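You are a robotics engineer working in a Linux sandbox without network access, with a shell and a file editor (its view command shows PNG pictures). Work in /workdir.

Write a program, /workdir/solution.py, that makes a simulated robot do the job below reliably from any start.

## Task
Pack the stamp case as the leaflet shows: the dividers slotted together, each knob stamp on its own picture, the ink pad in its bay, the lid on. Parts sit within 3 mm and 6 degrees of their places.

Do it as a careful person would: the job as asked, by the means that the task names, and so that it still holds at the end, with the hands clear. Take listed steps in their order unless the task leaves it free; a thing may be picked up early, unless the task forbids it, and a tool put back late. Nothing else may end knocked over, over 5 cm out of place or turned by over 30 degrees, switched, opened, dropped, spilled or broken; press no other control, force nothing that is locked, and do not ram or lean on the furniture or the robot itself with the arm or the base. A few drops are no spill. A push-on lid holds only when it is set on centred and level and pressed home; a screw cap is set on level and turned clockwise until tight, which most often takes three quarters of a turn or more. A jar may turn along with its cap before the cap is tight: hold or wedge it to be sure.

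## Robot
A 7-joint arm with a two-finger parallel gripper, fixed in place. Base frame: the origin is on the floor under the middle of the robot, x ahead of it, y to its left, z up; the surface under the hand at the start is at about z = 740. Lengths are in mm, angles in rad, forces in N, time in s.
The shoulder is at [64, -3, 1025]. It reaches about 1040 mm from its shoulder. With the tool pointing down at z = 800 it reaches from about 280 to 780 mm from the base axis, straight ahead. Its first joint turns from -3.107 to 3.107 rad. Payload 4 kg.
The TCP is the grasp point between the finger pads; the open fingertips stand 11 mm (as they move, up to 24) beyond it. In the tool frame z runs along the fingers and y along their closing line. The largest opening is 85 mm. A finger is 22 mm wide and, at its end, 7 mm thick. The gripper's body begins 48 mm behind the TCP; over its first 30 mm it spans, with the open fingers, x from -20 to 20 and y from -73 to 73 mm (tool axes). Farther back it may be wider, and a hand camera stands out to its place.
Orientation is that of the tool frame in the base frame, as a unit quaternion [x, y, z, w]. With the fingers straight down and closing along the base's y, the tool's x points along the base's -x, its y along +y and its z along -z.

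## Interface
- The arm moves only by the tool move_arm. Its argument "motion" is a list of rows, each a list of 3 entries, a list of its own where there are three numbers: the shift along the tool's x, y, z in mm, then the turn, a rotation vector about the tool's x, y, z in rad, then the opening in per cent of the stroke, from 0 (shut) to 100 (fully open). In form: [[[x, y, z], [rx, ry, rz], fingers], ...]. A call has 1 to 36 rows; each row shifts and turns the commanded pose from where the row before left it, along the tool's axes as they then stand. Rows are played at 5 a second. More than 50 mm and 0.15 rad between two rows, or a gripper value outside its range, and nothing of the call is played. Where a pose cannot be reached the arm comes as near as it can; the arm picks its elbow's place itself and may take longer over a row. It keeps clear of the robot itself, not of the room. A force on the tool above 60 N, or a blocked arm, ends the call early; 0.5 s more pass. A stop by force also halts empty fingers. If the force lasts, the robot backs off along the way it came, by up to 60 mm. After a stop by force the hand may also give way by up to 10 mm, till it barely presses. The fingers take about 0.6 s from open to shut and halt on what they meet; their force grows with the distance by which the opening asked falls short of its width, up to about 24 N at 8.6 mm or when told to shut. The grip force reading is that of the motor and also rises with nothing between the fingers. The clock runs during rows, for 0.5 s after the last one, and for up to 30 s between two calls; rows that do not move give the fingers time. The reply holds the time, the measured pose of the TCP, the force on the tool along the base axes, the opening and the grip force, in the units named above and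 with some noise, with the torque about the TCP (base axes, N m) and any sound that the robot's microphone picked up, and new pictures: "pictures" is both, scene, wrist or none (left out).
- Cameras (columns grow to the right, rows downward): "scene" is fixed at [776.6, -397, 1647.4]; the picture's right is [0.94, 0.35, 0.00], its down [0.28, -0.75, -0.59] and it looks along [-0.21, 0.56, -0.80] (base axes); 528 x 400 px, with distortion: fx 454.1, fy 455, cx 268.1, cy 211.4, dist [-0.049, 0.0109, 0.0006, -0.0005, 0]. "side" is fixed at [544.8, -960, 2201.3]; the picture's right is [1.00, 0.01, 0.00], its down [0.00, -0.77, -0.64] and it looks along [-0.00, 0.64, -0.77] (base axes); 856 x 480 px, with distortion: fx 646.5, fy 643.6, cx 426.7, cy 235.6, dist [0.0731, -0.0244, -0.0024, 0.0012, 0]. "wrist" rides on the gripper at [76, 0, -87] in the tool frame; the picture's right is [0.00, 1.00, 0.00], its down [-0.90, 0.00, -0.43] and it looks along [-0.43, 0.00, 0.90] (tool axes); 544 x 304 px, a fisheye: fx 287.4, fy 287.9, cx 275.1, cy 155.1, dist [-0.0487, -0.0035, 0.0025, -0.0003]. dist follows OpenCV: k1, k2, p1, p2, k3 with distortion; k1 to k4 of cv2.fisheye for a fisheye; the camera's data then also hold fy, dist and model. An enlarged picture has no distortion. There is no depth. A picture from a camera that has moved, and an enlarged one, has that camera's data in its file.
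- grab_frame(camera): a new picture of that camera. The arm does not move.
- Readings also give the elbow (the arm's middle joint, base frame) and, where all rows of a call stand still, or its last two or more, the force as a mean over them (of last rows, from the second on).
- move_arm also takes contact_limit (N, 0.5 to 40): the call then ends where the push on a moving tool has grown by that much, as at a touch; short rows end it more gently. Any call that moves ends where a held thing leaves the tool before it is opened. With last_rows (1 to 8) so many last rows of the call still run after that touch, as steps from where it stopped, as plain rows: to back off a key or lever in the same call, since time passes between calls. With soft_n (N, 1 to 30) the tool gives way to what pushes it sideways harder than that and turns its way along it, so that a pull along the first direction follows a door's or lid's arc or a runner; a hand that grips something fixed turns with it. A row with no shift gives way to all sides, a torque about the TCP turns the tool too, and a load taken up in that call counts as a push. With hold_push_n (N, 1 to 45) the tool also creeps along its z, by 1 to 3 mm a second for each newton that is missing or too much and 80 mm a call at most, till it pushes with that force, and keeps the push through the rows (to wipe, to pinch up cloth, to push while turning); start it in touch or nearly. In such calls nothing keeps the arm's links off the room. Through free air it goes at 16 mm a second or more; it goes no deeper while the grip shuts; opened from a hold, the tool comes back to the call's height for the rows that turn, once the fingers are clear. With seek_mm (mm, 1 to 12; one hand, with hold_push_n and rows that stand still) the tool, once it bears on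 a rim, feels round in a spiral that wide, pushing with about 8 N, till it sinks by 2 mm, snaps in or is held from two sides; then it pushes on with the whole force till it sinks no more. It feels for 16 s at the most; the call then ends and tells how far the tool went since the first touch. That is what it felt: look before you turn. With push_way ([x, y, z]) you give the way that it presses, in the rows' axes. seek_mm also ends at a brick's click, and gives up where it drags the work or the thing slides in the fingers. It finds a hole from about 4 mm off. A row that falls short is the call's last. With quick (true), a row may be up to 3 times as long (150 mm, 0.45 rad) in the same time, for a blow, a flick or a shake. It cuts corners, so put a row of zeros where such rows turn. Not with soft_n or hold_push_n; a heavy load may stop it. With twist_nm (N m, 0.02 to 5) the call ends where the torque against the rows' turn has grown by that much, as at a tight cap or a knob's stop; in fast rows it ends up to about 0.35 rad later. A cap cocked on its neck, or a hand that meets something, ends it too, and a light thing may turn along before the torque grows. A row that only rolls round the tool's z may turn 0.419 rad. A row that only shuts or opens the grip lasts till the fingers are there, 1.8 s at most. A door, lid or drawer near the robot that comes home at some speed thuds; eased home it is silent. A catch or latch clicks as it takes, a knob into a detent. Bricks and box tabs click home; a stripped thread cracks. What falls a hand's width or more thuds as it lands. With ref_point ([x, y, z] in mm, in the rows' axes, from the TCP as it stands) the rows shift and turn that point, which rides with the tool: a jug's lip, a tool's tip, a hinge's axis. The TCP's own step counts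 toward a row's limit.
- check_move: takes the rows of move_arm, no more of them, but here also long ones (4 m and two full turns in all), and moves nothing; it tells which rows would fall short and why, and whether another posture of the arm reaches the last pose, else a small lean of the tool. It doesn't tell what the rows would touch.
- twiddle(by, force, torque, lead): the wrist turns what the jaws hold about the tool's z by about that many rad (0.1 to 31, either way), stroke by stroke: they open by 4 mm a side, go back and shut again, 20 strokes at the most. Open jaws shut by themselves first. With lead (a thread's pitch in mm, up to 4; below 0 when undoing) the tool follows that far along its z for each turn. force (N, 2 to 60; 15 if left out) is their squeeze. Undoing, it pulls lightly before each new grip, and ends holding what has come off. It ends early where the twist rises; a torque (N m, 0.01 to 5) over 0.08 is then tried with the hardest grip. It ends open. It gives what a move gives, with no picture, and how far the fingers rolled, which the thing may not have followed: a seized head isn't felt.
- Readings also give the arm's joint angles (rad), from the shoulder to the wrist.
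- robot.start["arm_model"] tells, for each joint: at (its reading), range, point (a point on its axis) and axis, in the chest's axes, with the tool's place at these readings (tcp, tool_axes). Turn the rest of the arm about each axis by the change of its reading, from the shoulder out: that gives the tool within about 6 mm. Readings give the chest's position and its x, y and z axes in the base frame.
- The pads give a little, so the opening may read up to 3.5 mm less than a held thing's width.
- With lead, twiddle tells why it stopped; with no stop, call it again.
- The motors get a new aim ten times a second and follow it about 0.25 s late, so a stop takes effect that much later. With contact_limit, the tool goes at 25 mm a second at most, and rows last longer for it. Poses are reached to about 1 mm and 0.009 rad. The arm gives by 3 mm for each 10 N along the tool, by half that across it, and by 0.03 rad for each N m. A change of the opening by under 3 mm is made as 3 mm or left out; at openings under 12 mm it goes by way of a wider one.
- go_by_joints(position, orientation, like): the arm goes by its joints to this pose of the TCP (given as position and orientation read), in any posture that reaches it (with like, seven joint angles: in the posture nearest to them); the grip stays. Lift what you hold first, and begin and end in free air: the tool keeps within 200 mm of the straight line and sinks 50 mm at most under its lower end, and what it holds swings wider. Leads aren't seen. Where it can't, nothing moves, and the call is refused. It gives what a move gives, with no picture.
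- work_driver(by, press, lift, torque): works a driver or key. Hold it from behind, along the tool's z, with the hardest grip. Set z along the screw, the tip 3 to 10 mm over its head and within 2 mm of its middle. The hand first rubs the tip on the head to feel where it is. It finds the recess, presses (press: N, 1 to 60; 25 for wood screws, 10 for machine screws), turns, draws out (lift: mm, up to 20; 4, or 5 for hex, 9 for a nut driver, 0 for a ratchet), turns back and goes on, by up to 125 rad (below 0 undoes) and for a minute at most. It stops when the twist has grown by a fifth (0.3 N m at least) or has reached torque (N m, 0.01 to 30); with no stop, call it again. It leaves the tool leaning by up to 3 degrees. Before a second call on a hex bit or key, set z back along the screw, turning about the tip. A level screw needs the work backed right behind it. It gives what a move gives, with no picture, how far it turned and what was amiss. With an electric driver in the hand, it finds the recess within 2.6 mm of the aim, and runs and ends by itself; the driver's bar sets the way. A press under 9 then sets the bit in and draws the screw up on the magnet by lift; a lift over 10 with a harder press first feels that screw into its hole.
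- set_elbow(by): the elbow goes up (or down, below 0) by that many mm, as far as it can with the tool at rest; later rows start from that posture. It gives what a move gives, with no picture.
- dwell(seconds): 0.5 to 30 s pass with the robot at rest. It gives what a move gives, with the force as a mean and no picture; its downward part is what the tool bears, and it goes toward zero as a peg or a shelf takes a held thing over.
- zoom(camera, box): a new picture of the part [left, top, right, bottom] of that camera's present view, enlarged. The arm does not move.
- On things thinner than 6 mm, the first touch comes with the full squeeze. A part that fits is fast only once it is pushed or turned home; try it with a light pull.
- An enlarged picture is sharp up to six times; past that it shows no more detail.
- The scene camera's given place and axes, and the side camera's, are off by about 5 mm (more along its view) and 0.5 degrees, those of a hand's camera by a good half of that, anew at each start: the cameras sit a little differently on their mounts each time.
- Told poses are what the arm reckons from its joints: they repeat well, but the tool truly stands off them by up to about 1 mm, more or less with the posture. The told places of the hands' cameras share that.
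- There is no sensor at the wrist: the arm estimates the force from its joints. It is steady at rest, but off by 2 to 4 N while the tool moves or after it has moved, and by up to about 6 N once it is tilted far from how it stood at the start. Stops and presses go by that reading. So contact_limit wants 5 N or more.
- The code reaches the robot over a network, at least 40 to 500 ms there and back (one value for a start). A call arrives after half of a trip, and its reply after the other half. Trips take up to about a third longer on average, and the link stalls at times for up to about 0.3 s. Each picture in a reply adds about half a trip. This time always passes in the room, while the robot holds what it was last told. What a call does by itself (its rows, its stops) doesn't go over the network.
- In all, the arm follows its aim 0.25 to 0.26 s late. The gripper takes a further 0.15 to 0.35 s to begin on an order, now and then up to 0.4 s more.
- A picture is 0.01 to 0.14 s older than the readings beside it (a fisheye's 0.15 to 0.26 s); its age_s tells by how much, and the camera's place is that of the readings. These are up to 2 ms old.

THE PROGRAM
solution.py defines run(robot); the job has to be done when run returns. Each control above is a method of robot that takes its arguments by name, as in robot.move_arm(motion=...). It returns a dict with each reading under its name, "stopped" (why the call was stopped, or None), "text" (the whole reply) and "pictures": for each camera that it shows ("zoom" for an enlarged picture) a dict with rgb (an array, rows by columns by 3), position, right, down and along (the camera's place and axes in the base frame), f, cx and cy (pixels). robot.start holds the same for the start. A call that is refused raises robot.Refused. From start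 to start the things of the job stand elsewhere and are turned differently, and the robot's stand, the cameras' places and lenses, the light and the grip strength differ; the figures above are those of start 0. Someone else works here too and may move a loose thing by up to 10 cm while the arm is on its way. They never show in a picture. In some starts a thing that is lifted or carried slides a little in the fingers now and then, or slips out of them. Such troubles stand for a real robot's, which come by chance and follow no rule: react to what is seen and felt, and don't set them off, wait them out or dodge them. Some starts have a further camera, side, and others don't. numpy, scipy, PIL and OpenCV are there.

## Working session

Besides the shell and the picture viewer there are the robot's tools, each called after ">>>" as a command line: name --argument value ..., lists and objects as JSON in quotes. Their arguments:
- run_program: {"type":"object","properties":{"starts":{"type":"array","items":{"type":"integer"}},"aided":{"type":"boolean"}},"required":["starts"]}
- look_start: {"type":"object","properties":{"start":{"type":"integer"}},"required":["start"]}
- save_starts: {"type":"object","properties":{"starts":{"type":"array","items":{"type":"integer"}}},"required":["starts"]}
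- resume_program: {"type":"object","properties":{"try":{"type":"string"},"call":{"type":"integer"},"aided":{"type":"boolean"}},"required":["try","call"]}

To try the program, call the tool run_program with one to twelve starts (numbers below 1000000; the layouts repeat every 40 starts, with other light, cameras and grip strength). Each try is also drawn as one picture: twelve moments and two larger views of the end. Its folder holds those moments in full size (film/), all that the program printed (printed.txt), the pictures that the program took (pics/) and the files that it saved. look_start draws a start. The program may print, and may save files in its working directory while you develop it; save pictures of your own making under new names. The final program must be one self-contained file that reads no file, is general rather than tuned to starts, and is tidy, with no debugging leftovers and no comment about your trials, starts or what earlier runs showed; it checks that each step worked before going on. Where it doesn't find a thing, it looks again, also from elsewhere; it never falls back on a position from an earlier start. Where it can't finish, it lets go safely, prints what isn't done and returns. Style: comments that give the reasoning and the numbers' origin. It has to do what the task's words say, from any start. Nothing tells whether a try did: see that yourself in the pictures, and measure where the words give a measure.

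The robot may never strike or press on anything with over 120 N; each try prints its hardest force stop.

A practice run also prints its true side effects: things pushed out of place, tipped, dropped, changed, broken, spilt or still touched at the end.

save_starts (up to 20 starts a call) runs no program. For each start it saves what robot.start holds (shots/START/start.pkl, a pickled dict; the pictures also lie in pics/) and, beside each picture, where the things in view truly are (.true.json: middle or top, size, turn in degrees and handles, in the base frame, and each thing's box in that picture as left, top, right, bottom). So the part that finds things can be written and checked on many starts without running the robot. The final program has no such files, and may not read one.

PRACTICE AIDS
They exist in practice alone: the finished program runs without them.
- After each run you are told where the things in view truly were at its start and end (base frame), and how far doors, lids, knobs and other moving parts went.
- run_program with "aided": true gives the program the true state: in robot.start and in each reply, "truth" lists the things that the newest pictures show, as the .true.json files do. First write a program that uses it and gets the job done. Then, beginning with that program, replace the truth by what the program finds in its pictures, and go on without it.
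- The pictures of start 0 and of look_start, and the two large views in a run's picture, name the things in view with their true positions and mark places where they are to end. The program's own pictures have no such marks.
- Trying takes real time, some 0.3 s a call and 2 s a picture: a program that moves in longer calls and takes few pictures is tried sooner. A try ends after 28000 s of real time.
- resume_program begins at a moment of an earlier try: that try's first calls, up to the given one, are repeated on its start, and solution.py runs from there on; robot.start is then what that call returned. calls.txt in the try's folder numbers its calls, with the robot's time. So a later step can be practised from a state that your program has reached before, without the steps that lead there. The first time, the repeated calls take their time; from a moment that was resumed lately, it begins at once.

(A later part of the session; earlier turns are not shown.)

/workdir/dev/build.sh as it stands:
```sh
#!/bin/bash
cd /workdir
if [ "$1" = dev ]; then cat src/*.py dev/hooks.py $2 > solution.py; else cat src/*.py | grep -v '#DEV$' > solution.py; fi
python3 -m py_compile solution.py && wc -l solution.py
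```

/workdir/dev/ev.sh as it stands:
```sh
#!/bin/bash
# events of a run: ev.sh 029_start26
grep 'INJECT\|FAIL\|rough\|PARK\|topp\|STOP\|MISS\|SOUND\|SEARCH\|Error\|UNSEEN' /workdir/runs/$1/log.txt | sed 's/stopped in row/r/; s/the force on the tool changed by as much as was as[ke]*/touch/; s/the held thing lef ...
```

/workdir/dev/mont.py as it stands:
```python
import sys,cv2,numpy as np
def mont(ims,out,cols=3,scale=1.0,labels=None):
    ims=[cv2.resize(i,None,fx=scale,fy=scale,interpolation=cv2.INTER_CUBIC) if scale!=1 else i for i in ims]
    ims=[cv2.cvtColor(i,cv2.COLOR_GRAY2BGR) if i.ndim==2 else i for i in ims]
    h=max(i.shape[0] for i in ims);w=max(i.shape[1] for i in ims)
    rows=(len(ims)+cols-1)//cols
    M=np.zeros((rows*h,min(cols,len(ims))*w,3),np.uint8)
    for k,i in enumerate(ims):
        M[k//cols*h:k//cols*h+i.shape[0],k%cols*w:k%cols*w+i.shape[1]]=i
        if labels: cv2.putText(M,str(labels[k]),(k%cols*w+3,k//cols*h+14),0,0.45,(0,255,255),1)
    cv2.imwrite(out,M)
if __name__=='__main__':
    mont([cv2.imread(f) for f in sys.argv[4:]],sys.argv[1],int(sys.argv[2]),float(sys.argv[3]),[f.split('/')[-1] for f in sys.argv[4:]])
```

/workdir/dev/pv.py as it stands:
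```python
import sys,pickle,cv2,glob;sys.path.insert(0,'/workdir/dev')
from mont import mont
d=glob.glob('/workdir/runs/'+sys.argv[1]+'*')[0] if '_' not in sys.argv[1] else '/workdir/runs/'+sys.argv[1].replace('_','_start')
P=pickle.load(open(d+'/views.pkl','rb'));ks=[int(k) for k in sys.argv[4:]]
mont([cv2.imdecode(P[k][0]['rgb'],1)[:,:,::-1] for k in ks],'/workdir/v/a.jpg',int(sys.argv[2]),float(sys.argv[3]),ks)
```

>>> run_program --starts '[139,179,132,109,114,115,116,121,122,123,124,128]'

```text
start 139: the program ran to its end; ended at 1115 s after 659 calls; force stops 0; side effects: none; picture: runs/040_start139/film.png
truly, at the start (base frame, mm): stamp case middle [622.0, 271.0, 762.0], turned 44.0 degrees; long divider middle [727.0, -16.0, 764.0], turned -45.0 degrees; long divider middle [750.0, 8.0, 764.0], turned -45.0 degrees; short divider middle [657.0, -86.0, 764.0], turned -45.0 degrees; short divider middle [680.0, -62.0, 764.0], turned -45.0 degrees; short divider middle [704.0, -39.0, 764.0], turned -45.0 degrees; sun knob stamp middle [213.0, 363.0, 772.0], turned 81.0 degrees; cloud knob stamp middle [421.0, 262.0, 772.0], turned -65.0 degrees; raindrop knob stamp middle [274.0, 405.0, 772.0], turned -61.0 degrees; lightning knob stamp middle [381.0, 487.0, 772.0], turned 66.0 degrees; clover knob stamp middle [462.0, 451.0, 772.0], turned 75.0 degrees; apple knob stamp middle [470.0, 322.0, 772.0], turned -60.0 degrees; spruce knob stamp middle [325.0, 354.0, 772.0], turned -64.0 degrees; blossom knob stamp middle [532.0, 494.0, 772.0], turned 170.0 degrees; note knob stamp middle [306.0, 279.0, 772.0], turned -12.0 degrees; diamond knob stamp middle [446.0, 540.0, 772.0], turned -175.0 degrees
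truly, at the end (base frame, mm): stamp case middle [619.0, 274.0, 762.0], turned 43.0 degrees; long divider middle [615.0, 239.0, 765.0], turned -137.0 degrees; long divider middle [584.0, 273.0, 765.0], turned -137.0 degrees; short divider middle [633.0, 288.0, 765.0], turned -46.0 degrees; short divider middle [600.0, 256.0, 765.0], turned -47.0 degrees; short divider middle [566.0, 224.0, 765.0], turned -47.0 degrees; sun knob stamp middle [518.0, 242.0, 777.0], turned 43.0 degrees; cloud knob stamp middle [551.0, 274.0, 777.0], turned 43.0 degrees; raindrop knob stamp middle [584.0, 306.0, 777.0], turned 44.0 degrees; lightning knob stamp middle [618.0, 338.0, 777.0], turned 44.0 degrees; clover knob stamp middle [550.0, 208.0, 777.0], turned 43.0 degrees; apple knob stamp middle [582.0, 240.0, 777.0], turned 43.0 degrees; spruce knob stamp middle [616.0, 272.0, 777.0], turned 44.0 degrees; blossom knob stamp middle [650.0, 303.0, 777.0], turned -174.0 degrees; note knob stamp middle [581.0, 176.0, 777.0], turned 45.0 degrees; diamond knob stamp middle [616.0, 207.0, 777.0], turned 43.0 degrees
Trouble with the arrow stamp: it is no longer where it was.
The case is packed.

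start 179: the program ran to its end; ended at 1067 s after 610 calls; force stops 0; side effects: none; picture: runs/040_start179/film.png
truly, at the start (base frame, mm): stamp case middle [622.0, 271.0, 762.0], turned 44.0 degrees; long divider middle [727.0, -16.0, 764.0], turned -45.0 degrees; long divider middle [750.0, 8.0, 764.0], turned -45.0 degrees; short divider middle [657.0, -86.0, 764.0], turned -45.0 degrees; short divider middle [680.0, -62.0, 764.0], turned -45.0 degrees; short divider middle [704.0, -39.0, 764.0], turned -45.0 degrees; sun knob stamp middle [213.0, 363.0, 772.0], turned 81.0 degrees; cloud knob stamp middle [421.0, 262.0, 772.0], turned -65.0 degrees; raindrop knob stamp middle [274.0, 405.0, 772.0], turned -61.0 degrees; lightning knob stamp middle [381.0, 487.0, 772.0], turned 66.0 degrees; clover knob stamp middle [462.0, 451.0, 772.0], turned 75.0 degrees; apple knob stamp middle [470.0, 322.0, 772.0], turned -60.0 degrees; spruce knob stamp middle [325.0, 354.0, 772.0], turned -64.0 degrees; blossom knob stamp middle [532.0, 494.0, 772.0], turned 170.0 degrees; note knob stamp middle [306.0, 279.0, 772.0], turned -12.0 degrees; diamond knob stamp middle [446.0, 540.0, 772.0], turned -175.0 degrees
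truly, at the end (base frame, mm): stamp case middle [621.0, 272.0, 762.0], turned 44.0 degrees; long divider middle [618.0, 237.0, 765.0], turned -136.0 degrees; long divider middle [586.0, 270.0, 765.0], turned -136.0 degrees; short divider middle [635.0, 286.0, 765.0], turned -46.0 degrees; short divider middle [602.0, 254.0, 765.0], turned -46.0 degrees; short divider middle [569.0, 222.0, 765.0], turned -46.0 degrees; sun knob stamp middle [521.0, 239.0, 777.0], turned 44.0 degrees; cloud knob stamp middle [554.0, 271.0, 777.0], turned 44.0 degrees; raindrop knob stamp middle [587.0, 303.0, 777.0], turned 44.0 degrees; lightning knob stamp middle [620.0, 334.0, 777.0], turned 44.0 degrees; clover knob stamp middle [552.0, 207.0, 777.0], turned 43.0 degrees; apple knob stamp middle [585.0, 237.0, 777.0], turned 44.0 degrees; spruce knob stamp middle [618.0, 270.0, 777.0], turned 44.0 degrees; blossom knob stamp middle [651.0, 301.0, 777.0], turned -172.0 degrees; note knob stamp middle [584.0, 173.0, 777.0], turned 44.0 degrees; diamond knob stamp middle [617.0, 205.0, 777.0], turned -136.0 degrees
The case is packed.

start 132: the program ran to its end; ended at 1130 s after 644 calls; force stops 0; side effects: none; picture: runs/040_start132/film.png
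truly, at the start (base frame, mm): stamp case middle [616.0, 371.0, 762.0], turned 123.0 degrees; long divider middle [692.0, 91.0, 764.0], turned -45.0 degrees; long divider middle [715.0, 114.0, 764.0], turned -45.0 degrees; short divider middle [622.0, 21.0, 764.0], turned -45.0 degrees; short divider middle [645.0, 44.0, 764.0], turned -45.0 degrees; short divider middle [668.0, 67.0, 764.0], turned -45.0 degrees; sun knob stamp middle [331.0, 706.0, 772.0], turned 32.0 degrees; cloud knob stamp middle [449.0, 301.0, 772.0], turned -70.0 degrees; raindrop knob stamp middle [399.0, 453.0, 772.0], turned -47.0 degrees; lightning knob stamp middle [251.0, 476.0, 772.0], turned -153.0 degrees; clover knob stamp middle [470.0, 588.0, 772.0], turned -39.0 degrees; apple knob stamp middle [397.0, 548.0, 772.0], turned -47.0 degrees; spruce knob stamp middle [315.0, 438.0, 772.0], turned -92.0 degrees; blossom knob stamp middle [366.0, 641.0, 772.0], turned -120.0 degrees; note knob stamp middle [158.0, 474.0, 772.0], turned 8.0 degrees; diamond knob stamp middle [255.0, 577.0, 772.0], turned -106.0 degrees
truly, at the end (base frame, mm): stamp case middle [617.0, 373.0, 762.0], turned 124.0 degrees; long divider middle [651.0, 363.0, 765.0], turned -56.0 degrees; long divider middle [613.0, 338.0, 765.0], turned -56.0 degrees; short divider middle [606.0, 389.0, 765.0], turned -146.0 degrees; short divider middle [632.0, 350.0, 765.0], turned -147.0 degrees; short divider middle [657.0, 313.0, 765.0], turned -146.0 degrees; sun knob stamp middle [633.0, 268.0, 777.0], turned 124.0 degrees; cloud knob stamp middle [607.0, 306.0, 777.0], turned 124.0 degrees; raindrop knob stamp middle [581.0, 345.0, 777.0], turned 124.0 degrees; lightning knob stamp middle [556.0, 383.0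, 777.0], turned 124.0 degrees; clover knob stamp middle [670.0, 294.0, 777.0], turned 123.0 degrees; apple knob stamp middle [645.0, 332.0, 777.0], turned 124.0 degrees; spruce knob stamp middle [619.0, 370.0, 777.0], turned 124.0 degrees; blossom knob stamp middle [594.0, 408.0, 777.0], turned 123.0 degrees; note knob stamp middle [709.0, 318.0, 777.0], turned 125.0 degrees; diamond knob stamp middle [683.0, 357.0, 777.0], turned 124.0 degrees
Trouble with the long divider: it slipped out of the fingers.
Trouble with the lightning stamp: it is no longer where it was.
The case is packed.

start 109: the program ran to its end; ended at 1021 s after 611 calls; force stops 0; side effects: none; picture: runs/040_start109/film.png
truly, at the start (base frame, mm): stamp case middle [569.0, 308.0, 762.0], turned -45.0 degrees; long divider middle [692.0, 20.0, 764.0], turned -45.0 degrees; long divider middle [715.0, 43.0, 764.0], turned -45.0 degrees; short divider middle [622.0, -50.0, 764.0], turned -45.0 degrees; short divider middle [645.0, -27.0, 764.0], turned -45.0 degrees; short divider middle [668.0, -4.0, 764.0], turned -45.0 degrees; sun knob stamp middle [185.0, 362.0, 772.0], turned -46.0 degrees; cloud knob stamp middle [471.0, 467.0, 772.0], turned -134.0 degrees; raindrop knob stamp middle [269.0, 371.0, 772.0], turned -124.0 degrees; lightning knob stamp middle [342.0, 443.0, 772.0], turned -62.0 degrees; clover knob stamp middle [438.0, 554.0, 772.0], turned -44.0 degrees; apple knob stamp middle [353.0, 559.0, 772.0], turned -108.0 degrees; spruce knob stamp middle [505.0, 526.0, 772.0], turned -21.0 degrees; blossom knob stamp middle [398.0, 288.0, 772.0], turned 87.0 degrees; note knob stamp middle [327.0, 666.0, 772.0], turned 165.0 degrees; diamond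 knob stamp middle [277.0, 523.0, 772.0], turned -11.0 degrees
truly, at the end (base frame, mm): stamp case middle [570.0, 309.0, 762.0], turned -45.0 degrees; long divider middle [535.0, 312.0, 765.0], turned -45.0 degrees; long divider middle [567.0, 344.0, 765.0], turned -45.0 degrees; short divider middle [583.0, 296.0, 765.0], turned -135.0 degrees; short divider middle [551.0, 328.0, 765.0], turned -135.0 degrees; short divider middle [518.0, 361.0, 765.0], turned -135.0 degrees; sun knob stamp middle [536.0, 410.0, 777.0], turned -45.0 degrees; cloud knob stamp middle [567.0, 377.0, 777.0], turned -46.0 degrees; raindrop knob stamp middle [600.0, 344.0, 777.0], turned -45.0 degrees; lightning knob stamp middle [633.0, 312.0, 777.0], turned -45.0 degrees; clover knob stamp middle [502.0, 378.0, 777.0], turned -46.0 degrees; apple knob stamp middle [535.0, 344.0, 777.0], turned -45.0 degrees; spruce knob stamp middle [567.0, 311.0, 777.0], turned -45.0 degrees; blossom knob stamp middle [600.0, 280.0, 777.0], turned 170.0 degrees; note knob stamp middle [470.0, 346.0, 777.0], turned -45.0 degrees; diamond knob stamp middle [502.0, 312.0, 777.0], turned -45.0 degrees
The case is packed.

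start 114: the program ran to its end; ended at 1133 s after 608 calls; force stops 0; side effects: none; picture: runs/040_start114/film.png
truly, at the start (base frame, mm): stamp case middle [556.0, 324.0, 762.0], turned -45.0 degrees; long divider middle [676.0, 36.0, 764.0], turned -45.0 degrees; long divider middle [699.0, 59.0, 764.0], turned -45.0 degrees; short divider middle [605.0, -34.0, 764.0], turned -45.0 degrees; short divider middle [629.0, -11.0, 764.0], turned -45.0 degrees; short divider middle [652.0, 12.0, 764.0], turned -45.0 degrees; sun knob stamp middle [450.0, 590.0, 772.0], turned 140.0 degrees; cloud knob stamp middle [327.0, 357.0, 772.0], turned -67.0 degrees; raindrop knob stamp middle [206.0, 494.0, 772.0], turned 36.0 degrees; lightning knob stamp middle [316.0, 574.0, 772.0], turned 13.0 degrees; clover knob stamp middle [387.0, 307.0, 772.0], turned -115.0 degrees; apple knob stamp middle [380.0, 410.0, 772.0], turned -36.0 degrees; spruce knob stamp middle [276.0, 409.0, 772.0], turned -65.0 degrees; blossom knob stamp middle [383.0, 537.0, 772.0], turned 114.0 degrees; note knob stamp middle [281.0, 654.0, 772.0], turned -95.0 degrees; diamond knob stamp middle [374.0, 638.0, 772.0], turned -33.0 degrees
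truly, at the end (base frame, mm): stamp case middle [556.0, 325.0, 762.0], turned -46.0 degrees; long divider middle [521.0, 328.0, 765.0], turned -45.0 degrees; long divider middle [554.0, 361.0, 765.0], turned -45.0 degrees; short divider middle [570.0, 311.0, 765.0], turned -136.0 degrees; short divider middle [537.0, 344.0, 765.0], turned -136.0 degrees; short divider middle [505.0, 377.0, 765.0], turned -136.0 degrees; sun knob stamp middle [521.0, 426.0, 777.0], turned 134.0 degrees; cloud knob stamp middle [553.0, 393.0, 777.0], turned -46.0 degrees; raindrop knob stamp middle [588.0, 360.0, 777.0], turned -45.0 degrees; lightning knob stamp middle [619.0, 327.0, 777.0], turned -46.0 degrees; clover knob stamp middle [489.0, 393.0, 777.0], turned -46.0 degrees; apple knob stamp middle [521.0, 360.0, 777.0], turned -46.0 degrees; spruce knob stamp middle [554.0, 329.0, 777.0], turned -45.0 degrees; blossom knob stamp middle [586.0, 295.0, 777.0], turned -117.0 degrees; note knob stamp middle [456.0, 361.0, 777.0], turned -45.0 degrees; diamond knob stamp middle [488.0, 329.0, 777.0], turned -46.0 degrees
The case is packed.

start 115: the program ran to its end; ended at 1137 s after 689 calls; force stops 0; side effects: none; picture: runs/040_start115/film.png
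truly, at the start (base frame, mm): stamp case middle [575.0, 306.0, 762.0], turned -44.0 degrees; long divider middle [703.0, 20.0, 764.0], turned -44.0 degrees; long divider middle [726.0, 44.0, 764.0], turned -44.0 degrees; short divider middle [634.0, -51.0, 764.0], turned -44.0 degrees; short divider middle [657.0, -27.0, 764.0], turned -44.0 degrees; short divider middle [680.0, -3.0, 764.0], turned -44.0 degrees; sun knob stamp middle [179.0, 472.0, 772.0], turned 24.0 degrees; cloud knob stamp middle [362.0, 432.0, 772.0], turned -120.0 degrees; raindrop knob stamp middle [373.0, 600.0, 772.0], turned 145.0 degrees; lightning knob stamp middle [286.0, 388.0, 772.0], turned 32.0 degrees; clover knob stamp middle [412.0, 380.0, 772.0], turned -43.0 degrees; apple knob stamp middle [506.0, 491.0, 772.0], turned 126.0 degrees; spruce knob stamp middle [225.0, 422.0, 772.0], turned 136.0 degrees; blossom knob stamp middle [419.0, 536.0, 772.0], turned -20.0 degrees; note knob stamp middle [315.0, 633.0, 772.0], turned 167.0 degrees; diamond knob stamp middle [294.0, 486.0, 772.0], turned -38.0 degrees
truly, at the end (base frame, mm): stamp case middle [576.0, 308.0, 762.0], turned -44.0 degrees; long divider middle [541.0, 310.0, 765.0], turned -44.0 degrees; long divider middle [573.0, 343.0, 765.0], turned -44.0 degrees; short divider middle [590.0, 294.0, 765.0], turned -134.0 degrees; short divider middle [557.0, 327.0, 765.0], turned -134.0 degrees; short divider middle [524.0, 358.0, 765.0], turned -134.0 degrees; sun knob stamp middle [540.0, 408.0, 777.0], turned -45.0 degrees; cloud knob stamp middle [573.0, 375.0, 777.0], turned -45.0 degrees; raindrop knob stamp middle [606.0, 343.0, 777.0], turned -44.0 degrees; lightning knob stamp middle [638.0, 312.0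, 777.0], turned -43.0 degrees; clover knob stamp middle [507.0, 375.0, 777.0], turned -44.0 degrees; apple knob stamp middle [542.0, 342.0, 777.0], turned -44.0 degrees; spruce knob stamp middle [573.0, 310.0, 777.0], turned -44.0 degrees; blossom knob stamp middle [606.0, 278.0, 777.0], turned 99.0 degrees; note knob stamp middle [475.0, 341.0, 777.0], turned -44.0 degrees; diamond knob stamp middle [509.0, 310.0, 777.0], turned -44.0 degrees
Trouble with the long divider: it slipped out of the fingers.
Trouble with the long divider: the fingers met something.
The case is packed.

start 116: the program ran to its end; ended at 1019 s after 600 calls; force stops 0; side effects: none; picture: runs/040_start116/film.png
truly, at the start (base frame, mm): stamp case middle [605.0, 272.0, 762.0], turned -45.0 degrees; long divider middle [727.0, -16.0, 764.0], turned -45.0 degrees; long divider middle [750.0, 8.0, 764.0], turned -45.0 degrees; short divider middle [657.0, -86.0, 764.0], turned -45.0 degrees; short divider middle [680.0, -62.0, 764.0], turned -45.0 degrees; short divider middle [704.0, -39.0, 764.0], turned -45.0 degrees; sun knob stamp middle [274.0, 285.0, 772.0], turned 18.0 degrees; cloud knob stamp middle [397.0, 272.0, 772.0], turned 152.0 degrees; raindrop knob stamp middle [274.0, 405.0, 772.0], turned -61.0 degrees; lightning knob stamp middle [419.0, 487.0, 772.0], turned -136.0 degrees; clover knob stamp middle [400.0, 595.0, 772.0], turned -38.0 degrees; apple knob stamp middle [547.0, 455.0, 772.0], turned -65.0 degrees; spruce knob stamp middle [349.0, 423.0, 772.0], turned -31.0 degrees; blossom knob stamp middle [451.0, 437.0, 772.0], turned -126.0 degrees; note knob stamp middle [329.0, 562.0, 772.0], turned -34.0 degrees; diamond knob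 stamp middle [310.0, 487.0, 772.0], turned 168.0 degrees
truly, at the end (base frame, mm): stamp case middle [606.0, 275.0, 762.0], turned -46.0 degrees; long divider middle [570.0, 278.0, 765.0], turned -46.0 degrees; long divider middle [603.0, 310.0, 765.0], turned -46.0 degrees; short divider middle [619.0, 261.0, 765.0], turned -135.0 degrees; short divider middle [587.0, 295.0, 765.0], turned -136.0 degrees; short divider middle [555.0, 327.0, 765.0], turned -136.0 degrees; sun knob stamp middle [572.0, 376.0, 777.0], turned 179.0 degrees; cloud knob stamp middle [604.0, 344.0, 777.0], turned -44.0 degrees; raindrop knob stamp middle [636.0, 310.0, 777.0], turned -46.0 degrees; lightning knob stamp middle [668.0, 277.0, 777.0], turned -45.0 degrees; clover knob stamp middle [539.0, 343.0, 777.0], turned -46.0 degrees; apple knob stamp middle [571.0, 310.0, 777.0], turned -45.0 degrees; spruce knob stamp middle [603.0, 278.0, 777.0], turned -45.0 degrees; blossom knob stamp middle [635.0, 244.0, 777.0], turned -118.0 degrees; note knob stamp middle [506.0, 311.0, 777.0], turned -45.0 degrees; diamond knob stamp middle [538.0, 278.0, 777.0], turned -46.0 degrees
The case is packed.

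start 121: the program ran to its end; ended at 1046 s after 590 calls; force stops 0; side effects: none; picture: runs/040_start121/film.png
truly, at the start (base frame, mm): stamp case middle [506.0, 266.0, 762.0], turned -45.0 degrees; long divider middle [621.0, 20.0, 764.0], turned -45.0 degrees; long divider middle [644.0, 43.0, 764.0], turned -45.0 degrees; short divider middle [551.0, -50.0, 764.0], turned -45.0 degrees; short divider middle [574.0, -27.0, 764.0], turned -45.0 degrees; short divider middle [598.0, -4.0, 764.0], turned -45.0 degrees; sun knob stamp middle [169.0, 323.0, 772.0], turned -133.0 degrees; cloud knob stamp middle [209.0, 393.0, 772.0], turned -150.0 degrees; raindrop knob stamp middle [168.0, 441.0, 772.0], turned -61.0 degrees; lightning knob stamp middle [298.0, 623.0, 772.0], turned 149.0 degrees; clover knob stamp middle [326.0, 510.0, 772.0], turned -169.0 degrees; apple knob stamp middle [308.0, 327.0, 772.0], turned 41.0 degrees; spruce knob stamp middle [240.0, 536.0, 772.0], turned -63.0 degrees; blossom knob stamp middle [405.0, 547.0, 772.0], turned 117.0 degrees; note knob stamp middle [149.0, 541.0, 772.0], turned -46.0 degrees; diamond knob stamp middle [273.0, 458.0, 772.0], turned -34.0 degrees
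truly, at the end (base frame, mm): stamp case middle [507.0, 267.0, 762.0], turned -45.0 degrees; long divider middle [472.0, 271.0, 765.0], turned -45.0 degrees; long divider middle [505.0, 303.0, 765.0], turned -45.0 degrees; short divider middle [521.0, 254.0, 765.0], turned -135.0 degrees; short divider middle [488.0, 287.0, 765.0], turned -135.0 degrees; short divider middle [456.0, 319.0, 765.0], turned -136.0 degrees; sun knob stamp middle [473.0, 368.0, 777.0], turned -46.0 degrees; cloud knob stamp middle [505.0, 336.0, 777.0], turned -45.0 degrees; raindrop knob stamp middle [538.0, 303.0, 777.0], turned -46.0 degrees; lightning knob stamp middle [569.0, 270.0, 777.0], turned -45.0 degrees; clover knob stamp middle [440.0, 335.0, 777.0], turned -46.0 degrees; apple knob stamp middle [473.0, 304.0, 777.0], turned -46.0 degrees; spruce knob stamp middle [503.0, 270.0, 777.0], turned -46.0 degrees; blossom knob stamp middle [536.0, 237.0, 777.0], turned -45.0 degrees; note knob stamp middle [406.0, 303.0, 777.0], turned -45.0 degrees; diamond knob stamp middle [440.0, 271.0, 777.0], turned -46.0 degrees
The case is packed.

start 122: the program ran to its end; ended at 1162 s after 665 calls; force stops 0; side effects: none; picture: runs/040_start122/film.png
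truly, at the start (base frame, mm): stamp case middle [533.0, 341.0, 762.0], turned -45.0 degrees; long divider middle [653.0, 53.0, 764.0], turned -45.0 degrees; long divider middle [677.0, 76.0, 764.0], turned -45.0 degrees; short divider middle [583.0, -17.0, 764.0], turned -45.0 degrees; short divider middle [606.0, 6.0, 764.0], turned -45.0 degrees; short divider middle [630.0, 29.0, 764.0], turned -45.0 degrees; sun knob stamp middle [157.0, 544.0, 772.0], turned 75.0 degrees; cloud knob stamp middle [279.0, 393.0, 772.0], turned 48.0 degrees; raindrop knob stamp middle [223.0, 442.0, 772.0], turned 32.0 degrees; lightning knob stamp middle [307.0, 478.0, 772.0], turned -63.0 degrees; clover knob stamp middle [436.0, 594.0, 772.0], turned 69.0 degrees; apple knob stamp middle [355.0, 659.0, 772.0], turned -9.0 degrees; spruce knob stamp middle [355.0, 409.0, 772.0], turned -134.0 degrees; blossom knob stamp middle [389.0, 546.0, 772.0], turned -139.0 degrees; note knob stamp middle [249.0, 684.0, 770.0], turned -58.0 degrees; diamond knob stamp middle [256.0, 529.0, 772.0], turned -40.0 degrees
truly, at the end (base frame, mm): stamp case middle [533.0, 343.0, 762.0], turned -46.0 degrees; long divider middle [498.0, 346.0, 765.0], turned -46.0 degrees; long divider middle [531.0, 378.0, 765.0], turned -46.0 degrees; short divider middle [547.0, 329.0, 765.0], turned -136.0 degrees; short divider middle [514.0, 362.0, 765.0], turned -136.0 degrees; short divider middle [482.0, 395.0, 765.0], turned -136.0 degrees; sun knob stamp middle [499.0, 443.0, 777.0], turned -45.0 degrees; cloud knob stamp middle [530.0, 411.0, 777.0], turned -45.0 degrees; raindrop knob stamp middle [563.0, 378.0, 777.0], turned -45.0 degrees; lightning knob stamp middle [595.0, 345.0,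 777.0], turned -46.0 degrees; clover knob stamp middle [466.0, 411.0, 777.0], turned -46.0 degrees; apple knob stamp middle [497.0, 378.0, 777.0], turned -45.0 degrees; spruce knob stamp middle [530.0, 345.0, 777.0], turned -45.0 degrees; blossom knob stamp middle [562.0, 313.0, 777.0], turned 26.0 degrees; note knob stamp middle [433.0, 380.0, 777.0], turned -46.0 degrees; diamond knob stamp middle [466.0, 347.0, 777.0], turned -45.0 degrees
The case is packed.

start 123: the program ran to its end; ended at 1092 s after 624 calls; force stops 0; side effects: none; picture: runs/040_start123/film.png
truly, at the start (base frame, mm): stamp case middle [631.0, 237.0, 762.0], turned -45.0 degrees; long divider middle [751.0, -52.0, 764.0], turned -45.0 degrees; long divider middle [775.0, -29.0, 764.0], turned -45.0 degrees; short divider middle [681.0, -122.0, 764.0], turned -45.0 degrees; short divider middle [704.0, -99.0, 764.0], turned -45.0 degrees; short divider middle [728.0, -75.0, 764.0], turned -45.0 degrees; sun knob stamp middle [275.0, 510.0, 769.0], turned -55.0 degrees; cloud knob stamp middle [366.0, 322.0, 772.0], turned -130.0 degrees; raindrop knob stamp middle [272.0, 399.0, 772.0], turned 135.0 degrees; lightning knob stamp middle [524.0, 484.0, 772.0], turned -129.0 degrees; clover knob stamp middle [463.0, 535.0, 772.0], turned 17.0 degrees; apple knob stamp middle [456.0, 322.0, 772.0], turned -36.0 degrees; spruce knob stamp middle [447.0, 423.0, 772.0], turned -111.0 degrees; blossom knob stamp middle [400.0, 260.0, 772.0], turned -55.0 degrees; note knob stamp middle [346.0, 579.0, 769.0], turned 145.0 degrees; diamond knob stamp middle [364.0, 411.0, 772.0], turned 163.0 degrees
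truly, at the end (base frame, mm): stamp case middle [633.0, 239.0, 762.0], turned -46.0 degrees; long divider middle [597.0, 242.0, 765.0], turned -46.0 degrees; long divider middle [630.0, 274.0, 765.0], turned -46.0 degrees; short divider middle [646.0, 225.0, 765.0], turned -136.0 degrees; short divider middle [614.0, 258.0, 765.0], turned -136.0 degrees; short divider middle [581.0, 291.0, 765.0], turned -136.0 degrees; sun knob stamp middle [599.0, 340.0, 777.0], turned -46.0 degrees; cloud knob stamp middle [631.0, 307.0, 777.0], turned -46.0 degrees; raindrop knob stamp middle [663.0, 274.0, 777.0], turned -46.0 degrees; lightning knob stamp middle [695.0, 241.0, 777.0], turned -46.0 degrees; clover knob stamp middle [567.0, 308.0, 777.0], turned -46.0 degrees; apple knob stamp middle [599.0, 274.0, 777.0], turned -46.0 degrees; spruce knob stamp middle [630.0, 242.0, 777.0], turned -46.0 degrees; blossom knob stamp middle [662.0, 209.0, 777.0], turned 25.0 degrees; note knob stamp middle [533.0, 276.0, 777.0], turned -45.0 degrees; diamond knob stamp middle [565.0, 243.0, 777.0], turned -46.0 degrees
Trouble with the ink pad: it slipped out of the fingers.
The case is packed.

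start 124: the program ran to its end; ended at 996 s after 599 calls; force stops 0; side effects: none; picture: runs/040_start124/film.png
truly, at the start (base frame, mm): stamp case middle [605.0, 343.0, 762.0], turned -45.0 degrees; long divider middle [727.0, 55.0, 764.0], turned -45.0 degrees; long divider middle [750.0, 78.0, 764.0], turned -45.0 degrees; short divider middle [657.0, -15.0, 764.0], turned -45.0 degrees; short divider middle [680.0, 8.0, 764.0], turned -45.0 degrees; short divider middle [704.0, 32.0, 764.0], turned -45.0 degrees; sun knob stamp middle [279.0, 346.0, 772.0], turned 156.0 degrees; cloud knob stamp middle [333.0, 404.0, 772.0], turned -117.0 degrees; raindrop knob stamp middle [274.0, 476.0, 772.0], turned -61.0 degrees; lightning knob stamp middle [479.0, 579.0, 772.0], turned -50.0 degrees; clover knob stamp middle [401.0, 667.0, 772.0], turned -93.0 degrees; apple knob stamp middle [402.0, 310.0, 772.0], turned 124.0 degrees; spruce knob stamp middle [524.0, 504.0, 772.0], turned 21.0 degrees; blossom knob stamp middle [380.0, 582.0, 772.0], turned -51.0 degrees; note knob stamp middle [311.0, 632.0, 772.0], turned -39.0 degrees; diamond knob stamp middle [359.0, 514.0, 772.0], turned -93.0 degrees
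truly, at the end (base frame, mm): stamp case middle [606.0, 346.0, 762.0], turned -45.0 degrees; long divider middle [571.0, 349.0, 765.0], turned -45.0 degrees; long divider middle [604.0, 381.0, 765.0], turned -45.0 degrees; short divider middle [620.0, 333.0, 765.0], turned -135.0 degrees; short divider middle [587.0, 365.0, 765.0], turned -135.0 degrees; short divider middle [555.0, 398.0, 765.0], turned -135.0 degrees; sun knob stamp middle [571.0, 447.0, 777.0], turned -45.0 degrees; cloud knob stamp middle [604.0, 415.0, 777.0], turned -46.0 degrees; raindrop knob stamp middle [637.0, 381.0, 777.0], turned -46.0 degrees; lightning knob stamp middle [669.0, 348.0, 777.0], turned -46.0 degrees; clover knob stamp middle [539.0, 415.0, 777.0], turned -46.0 degrees; apple knob stamp middle [571.0, 382.0, 777.0], turned -44.0 degrees; spruce knob stamp middle [604.0, 349.0, 777.0], turned -45.0 degrees; blossom knob stamp middle [637.0, 316.0, 777.0], turned 99.0 degrees; note knob stamp middle [507.0, 381.0, 777.0], turned -45.0 degrees; diamond knob stamp middle [539.0, 349.0, 777.0], turned -46.0 degrees
The case is packed.

start 128: the program ran to its end; ended at 1051 s after 674 calls; force stops 0; side effects: none; picture: runs/040_start128/film.png
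truly, at the start (base frame, mm): stamp case middle [462.0, 415.0, 762.0], turned -46.0 degrees; long divider middle [578.0, 124.0, 764.0], turned -46.0 degrees; long divider middle [602.0, 147.0, 764.0], turned -46.0 degrees; short divider middle [506.0, 56.0, 764.0], turned -46.0 degrees; short divider middle [530.0, 79.0, 764.0], turned -46.0 degrees; short divider middle [554.0, 102.0, 764.0], turned -46.0 degrees; sun knob stamp middle [161.0, 703.0, 772.0], turned -60.0 degrees; cloud knob stamp middle [233.0, 451.0, 772.0], turned -68.0 degrees; raindrop knob stamp middle [122.0, 589.0, 772.0], turned 127.0 degrees; lightning knob stamp middle [313.0, 674.0, 772.0], turned 42.0 degrees; clover knob stamp middle [302.0, 405.0, 772.0], turned -59.0 degrees; apple knob stamp middle [287.0, 502.0, 772.0], turned -36.0 degrees; spruce knob stamp middle [274.0, 590.0, 772.0], turned -22.0 degrees; blossom knob stamp middle [254.0, 735.0, 772.0], turned 102.0 degrees; note knob stamp middle [101.0, 493.0, 772.0], turned -140.0 degrees; diamond knob stamp middle [200.0, 606.0, 772.0], turned 54.0 degrees
truly, at the end (base frame, mm): stamp case middle [462.0, 416.0, 762.0], turned -46.0 degrees; long divider middle [427.0, 420.0, 765.0], turned -46.0 degrees; long divider middle [460.0, 452.0, 765.0], turned -46.0 degrees; short divider middle [475.0, 403.0, 765.0], turned -136.0 degrees; short divider middle [443.0, 436.0, 765.0], turned -136.0 degrees; short divider middle [411.0, 469.0, 765.0], turned 44.0 degrees; sun knob stamp middle [429.0, 518.0, 777.0], turned 131.0 degrees; cloud knob stamp middle [461.0, 485.0, 777.0], turned -46.0 degrees; raindrop knob stamp middle [492.0, 450.0, 777.0], turned -47.0 degrees; lightning knob stamp middle [524.0, 417.0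, 777.0], turned -46.0 degrees; clover knob stamp middle [396.0, 486.0, 777.0], turned -46.0 degrees; apple knob stamp middle [428.0, 453.0, 777.0], turned -46.0 degrees; spruce knob stamp middle [459.0, 419.0, 777.0], turned -46.0 degrees; blossom knob stamp middle [491.0, 386.0, 777.0], turned -119.0 degrees; note knob stamp middle [362.0, 454.0, 777.0], turned -46.0 degrees; diamond knob stamp middle [394.0, 421.0, 777.0], turned -46.0 degrees
Trouble with the lid: it is no longer where it was.
The case is packed.
```

```bash
cd /workdir; cp -r src old/src_040; dev/build.sh; for d in runs/040_*; do echo "== $d"; dev/ev.sh $(basename $d) | grep -v 'SOUND' | sed 's/| yaw[^]]*\]/]/' | cut -c1-80 | head -22; done
```

```text
2202 solution.py
== runs/040_start109
c603 v202 STOP r 17: touch [579.8 299.4 834.6 ] [ 1.1 -1.5 2.3] 14.0
== runs/040_start114
c602 v202 STOP r 17: touch [553.4 328.3 838.1 ] [-0.7 -0.8 -1.7] 14.0
== runs/040_start115
c91 v40 STOP r 7: LEFT [709.2 60.2 855.1 ] [ 0.2 1.1 -0.2] 0.0
c104 v43 STOP r 3: touch [708.7 60.9 806.4 ] [-1. -0.1 0.5] 16.0
c105 v43 FAIL long divider the fingers met something
c210 v68 STOP r 14: touch [522.8 358.6 802.9 ] [1.1 1.5 1. ] 2.4
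c596 v185 SEARCH lid
c683 v223 STOP r 18: touch [573.8 310.6 838.4 ] [-0.8 0.1 0.2] 14.0
== runs/040_start116
c593 v202 STOP r 18: touch [602.1 270.6 831.9 ] [ 1.3 -0.2 0.2] 70.0
== runs/040_start121
c583 v202 STOP r 18: touch [510.1 265.5 837.9 ] [-0.4 0.5 -1. ] 14.0
== runs/040_start122
c172 v62 STOP r 18: touch [480.6 393.8 794.2 ] [-0.5 -0.6 0.7] 2.6
c183 v64 STOP r 17: touch [480.4 393.6 794.3 ] [-0.8 -0.7 2. ] 2.6
c195 v66 STOP r 17: touch [480.0 393.7 794.3 ] [0.4 0.2 1.7] 2.6
c659 v208 STOP r 17: touch [530.7 345.9 836.7 ] [-2.8 -0.3 1.7] 14.1
== runs/040_start123
c274 v99 SEARCH cloud stamp
c535 v173 STOP r 1: LEFT [491.7 151.1 855.6 ] [-0.7 1.2 -1.6] 16.1
c618 v212 STOP r 17: touch [627.5 245.6 837.3 ] [-0.7 1.6 -1.3] 14.1
== runs/040_start124
c592 v204 STOP r 17: touch [603.2 342.7 830.7 ] [-0.6 1.5 -1.8] 70.0
== runs/040_start128
c466 v149 in hand diamond stamp 24.8 UNSEEN
c591 v201 FAIL lid it is no longer where it was
c597 v203 SEARCH lid
== runs/040_start132
c130 v50 STOP r 6: LEFT [674.9 107.1 848.2 ] [-0.1 1.6 0. ] 0.0
c349 v114 FAIL lightning stamp it is no longer where it was
c354 v116 SEARCH lightning stamp
== runs/040_start139
c213 v74 STOP r 13: touch [603.5 253.0 805.5 ] [-1.5 0.5 3.2] 2.3
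c256 v86 STOP r 14: touch [635.9 285.4 803.9 ] [-1.3 0.6 -1.3] 2.3
c524 v165 FAIL arrow stamp it is no longer where it was
c529 v167 SEARCH arrow stamp
c652 v217 STOP r 18: touch [624.5 269.1 830.7 ] [0.5 0.6 3. ] 69.9
== runs/040_start179
c492 v155 in hand crown stamp 24.8 UNSEEN
```

```bash
cd /workdir && f(){ awk -v a=$2 -v b=$3 '{n=substr($1,2)+0; if(n>=a&&n<=b)print}' runs/$1/log.txt | sed 's/  */ /g; s/the force on the tool changed by as much as was as[ke]*/touch/; s/stopped in row//' | grep -v 'settle\|ends' | cut -c1-140; }; f 040_start122 140 225; echo; f 040_start115 594 612 | grep -v disc; echo; f 040_start123 270 290; grep -m2 'disc cloud' runs/040_start123/log.txt;  grep -m1 ' lid ' runs/040_start115/log.txt
```

```text
c140 v52 down [-0.1 0.7 2.2 | 3 -1 -2] [-1.7 -1.2 4.4]
c147 v54 refit 0.91 [498.0 345.8 751.7 | yaw -45.7 tilt 0.0] [0.2 1.4 -0.4 | 1 0 -2] free 0.92 [-0.1 0.0 -0.0 | 1 0 0]
c148 v55 refit case 0.95 [0.4 0.8 0.1 | 2 -1 -2]
c148 v55 OFF long divider [-0.2 0.6 -0.6 | 1 0 0]
c148 v55 short divider
c152 v57 refit rack 0.89 [-0.1 0.3 0.2 | 1 -0 -2]
c156 v59 refit 0.85 [629.6 29.6 750.8 | yaw -45.9 tilt 0.0] [-0.2 -0.3 0.4 | 0 -0 0] free 0.85 [0.0 0.0 0.0 | 1 -0 -0]
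c156 v59 grip [-0.0 -0.0 29.0 | yaw 180.0 tilt 180.0] 2.5 16.5 [(0, 2.3), (0, 0.0)] 232
c159 v60 refit 0.93 [629.6 29.8 750.7 | yaw -45.9 tilt 0.0] [-0.1 0.2 -0.2 | -1 0 0] free 1.0 [0.7 -0.2 -1.6 | -6 -21 0]
c163 v60 gripped 2.6 [-0.8 -0.1 -0.4 | -3 -0 1]
c166 v61 refit case 0.9 [-0.3 -0.2 -0.4 | -1 -0 -1]
c167 v62 refit 0.91 [477.5 387.7 823.3 | yaw -135.8 tilt 0.3] [-0.8 0.4 0.0 | 0 0 -4] free 0.97 [0.0 0.1 1.1 | 2 -30 1]
c167 v62 in hand short divider 2.6 [-0.8 0.5 1.1 | 2 -30 -3]
c172 v62 STOP  18: touch [480.6 393.8 794.2 | yaw 44.4 tilt 177.9] [-0.5 -0.6 0.7] 2.6
c172 v62 down [-1.1 0.1 16.7 | 4 6 0] [-0.5 -0.6 0.7]
c175 v63 refit case 0.89 [-0.2 0.0 0.1 | -1 -0 -1]
c176 v64 refit 0.91 [473.5 387.3 823.4 | yaw -135.7 tilt 0.2] [0.4 -0.0 0.0 | 0 0 -0] free 0.97 [-0.0 0.1 1.5 | 1 -3 2]
c176 v64 in hand short divider 2.6 [0.4 -0.0 0.0 | 0 0 -0]
c183 v64 STOP  17: touch [480.4 393.6 794.3 | yaw 44.2 tilt 178.0] [-0.8 -0.7 2. ] 2.6
c183 v64 down [-0.2 -0.2 16.7 | 8 5 -2] [-0.8 -0.7 2. ]
c186 v65 refit case 0.89 [0.2 0.0 -0.3 | -1 -0 1]
c187 v66 refit 0.89 [474.8 387.4 823.0 | yaw -136.0 tilt 0.1] [-0.2 -0.2 0.0 | 0 -0 1] free 0.98 [-0.0 0.1 1.5 | 1 -2 2]
c187 v66 in hand short divider 2.6 [-0.2 -0.2 0.0 | 0 -0 1]
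c195 v66 STOP  17: touch [480.0 393.7 794.3 | yaw 44.3 tilt 178.6] [0.4 0.2 1.7] 2.6
c195 v66 down [0.0 -0.1 17.0 | -3 -6 0] [0.4 0.2 1.7]
c195 v66 grip [-0.0 -0.0 29.0 | yaw 180.0 tilt 180.0] 2.5 16.5 [(0, 2.2), (0, 0.0)] 232
c206 v66 down [0.7 1.3 3.6 | 3 -10 3] [-1.9 -0.3 6.2]
c209 v66 gripped 2.6 [0.4 -1.4 -0.5 | -3 -1 5]
c212 v67 refit case 0.95 [-0.5 -0.3 0.1 | -2 -0 3]
c213 v68 refit 1.0 [474.1 386.3 823.5 | yaw -135.9 tilt 0.2] [0.6 -0.1 0.0 | 0 -0 -4] free 1.0 [0.1 0.0 0.3 | 1 -4 0]
c213 v68 in hand short divider 2.6 [0.6 -0.1 0.0 | 0 -0 -4]

c596 v185 refit lid 0.27 [819.4 134.8 750.1 | yaw -38.3 tilt 23.5] [-0.5 0.4 3.9 | 154 380 65] [0.18, 0.27, 0.32]
c596 v185 SEARCH lid
c609 v191 refit lid 0.85 [794.0 124.0 746.7 | yaw -44.2 tilt 0.3] [-0.5 1.0 -1.1 | 5 2 1] [0.84, 0.84, 0.85]
c609 v191 sun stamp
c612 v193 refit case 0.82 [0.0 -0.5 -0.7 | -0 0 -0]
c612 v193 OFF sun stamp [0.1 -0.0 0.2 | 3 1 -6]
c612 v193 cloud stamp

c270 v97 refit case 0.86 [-0.2 -0.1 -0.2 | -1 0 0]
c270 v97 OFF sun stamp [0.5 0.5 0.0 | -1 1 -0]
c270 v97 cloud stamp
c274 v99 disc clover 2.58 [464.0 535.0 745.8 | yaw 16.9 tilt 0.1]
c274 v99 SEARCH cloud stamp
c282 v103 spotted 1
c284 v104 disc cloud 2.66 [367.0 322.3 746.3 | yaw -130.4 tilt 0.1]
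c287 v105 disc cloud 2.69 [367.2 322.4 746.4 | yaw -130.9 tilt 0.1]
c287 v105 grip [-0.0 0.0 55.5 | yaw 90.0 tilt 180.0] 24.4 38.4 [(0, -1.5), (0, 0.3)] 1392
c289 v106 disc cloud 2.58 [367.2 322.3 746.6 | yaw -130.9 tilt 0.0]
c55 v25       disc cloud 2.61 [367.0 322.1 746.4 | yaw -130.3 tilt 0.1]
c70 v32       disc cloud 1.57 [447.1 512.7 772.5 | yaw 8.8 tilt 39.5]
c72 v33 lid [819.5 134.2 746.2 | yaw -44.0 tilt 0.0]
```

```bash
cd /workdir && python dev/pv.py 040_122 3 1.0 58 60 62 64 66 68; grep -h 'in hand.*divider' runs/040*/log.txt runs/036*/log.txt | awk '{gsub(/[\[\]]/,"");  if ($13>12||$13<-12) print}' | sed 's/  */ /g'
```

```text
c194 v72 in hand short divider 2.4 -0.3 0.0 1.4 | 3 -20 -0
c167 v62 in hand short divider 2.6 -0.8 0.5 1.1 | 2 -30 -3
c252 v78 in hand short divider 2.6 -0.8 0.2 1.3 | 2 -36 -3
c167 v64 in hand short divider 2.3 -0.2 0.2 1.4 | 0 -21 -3
```

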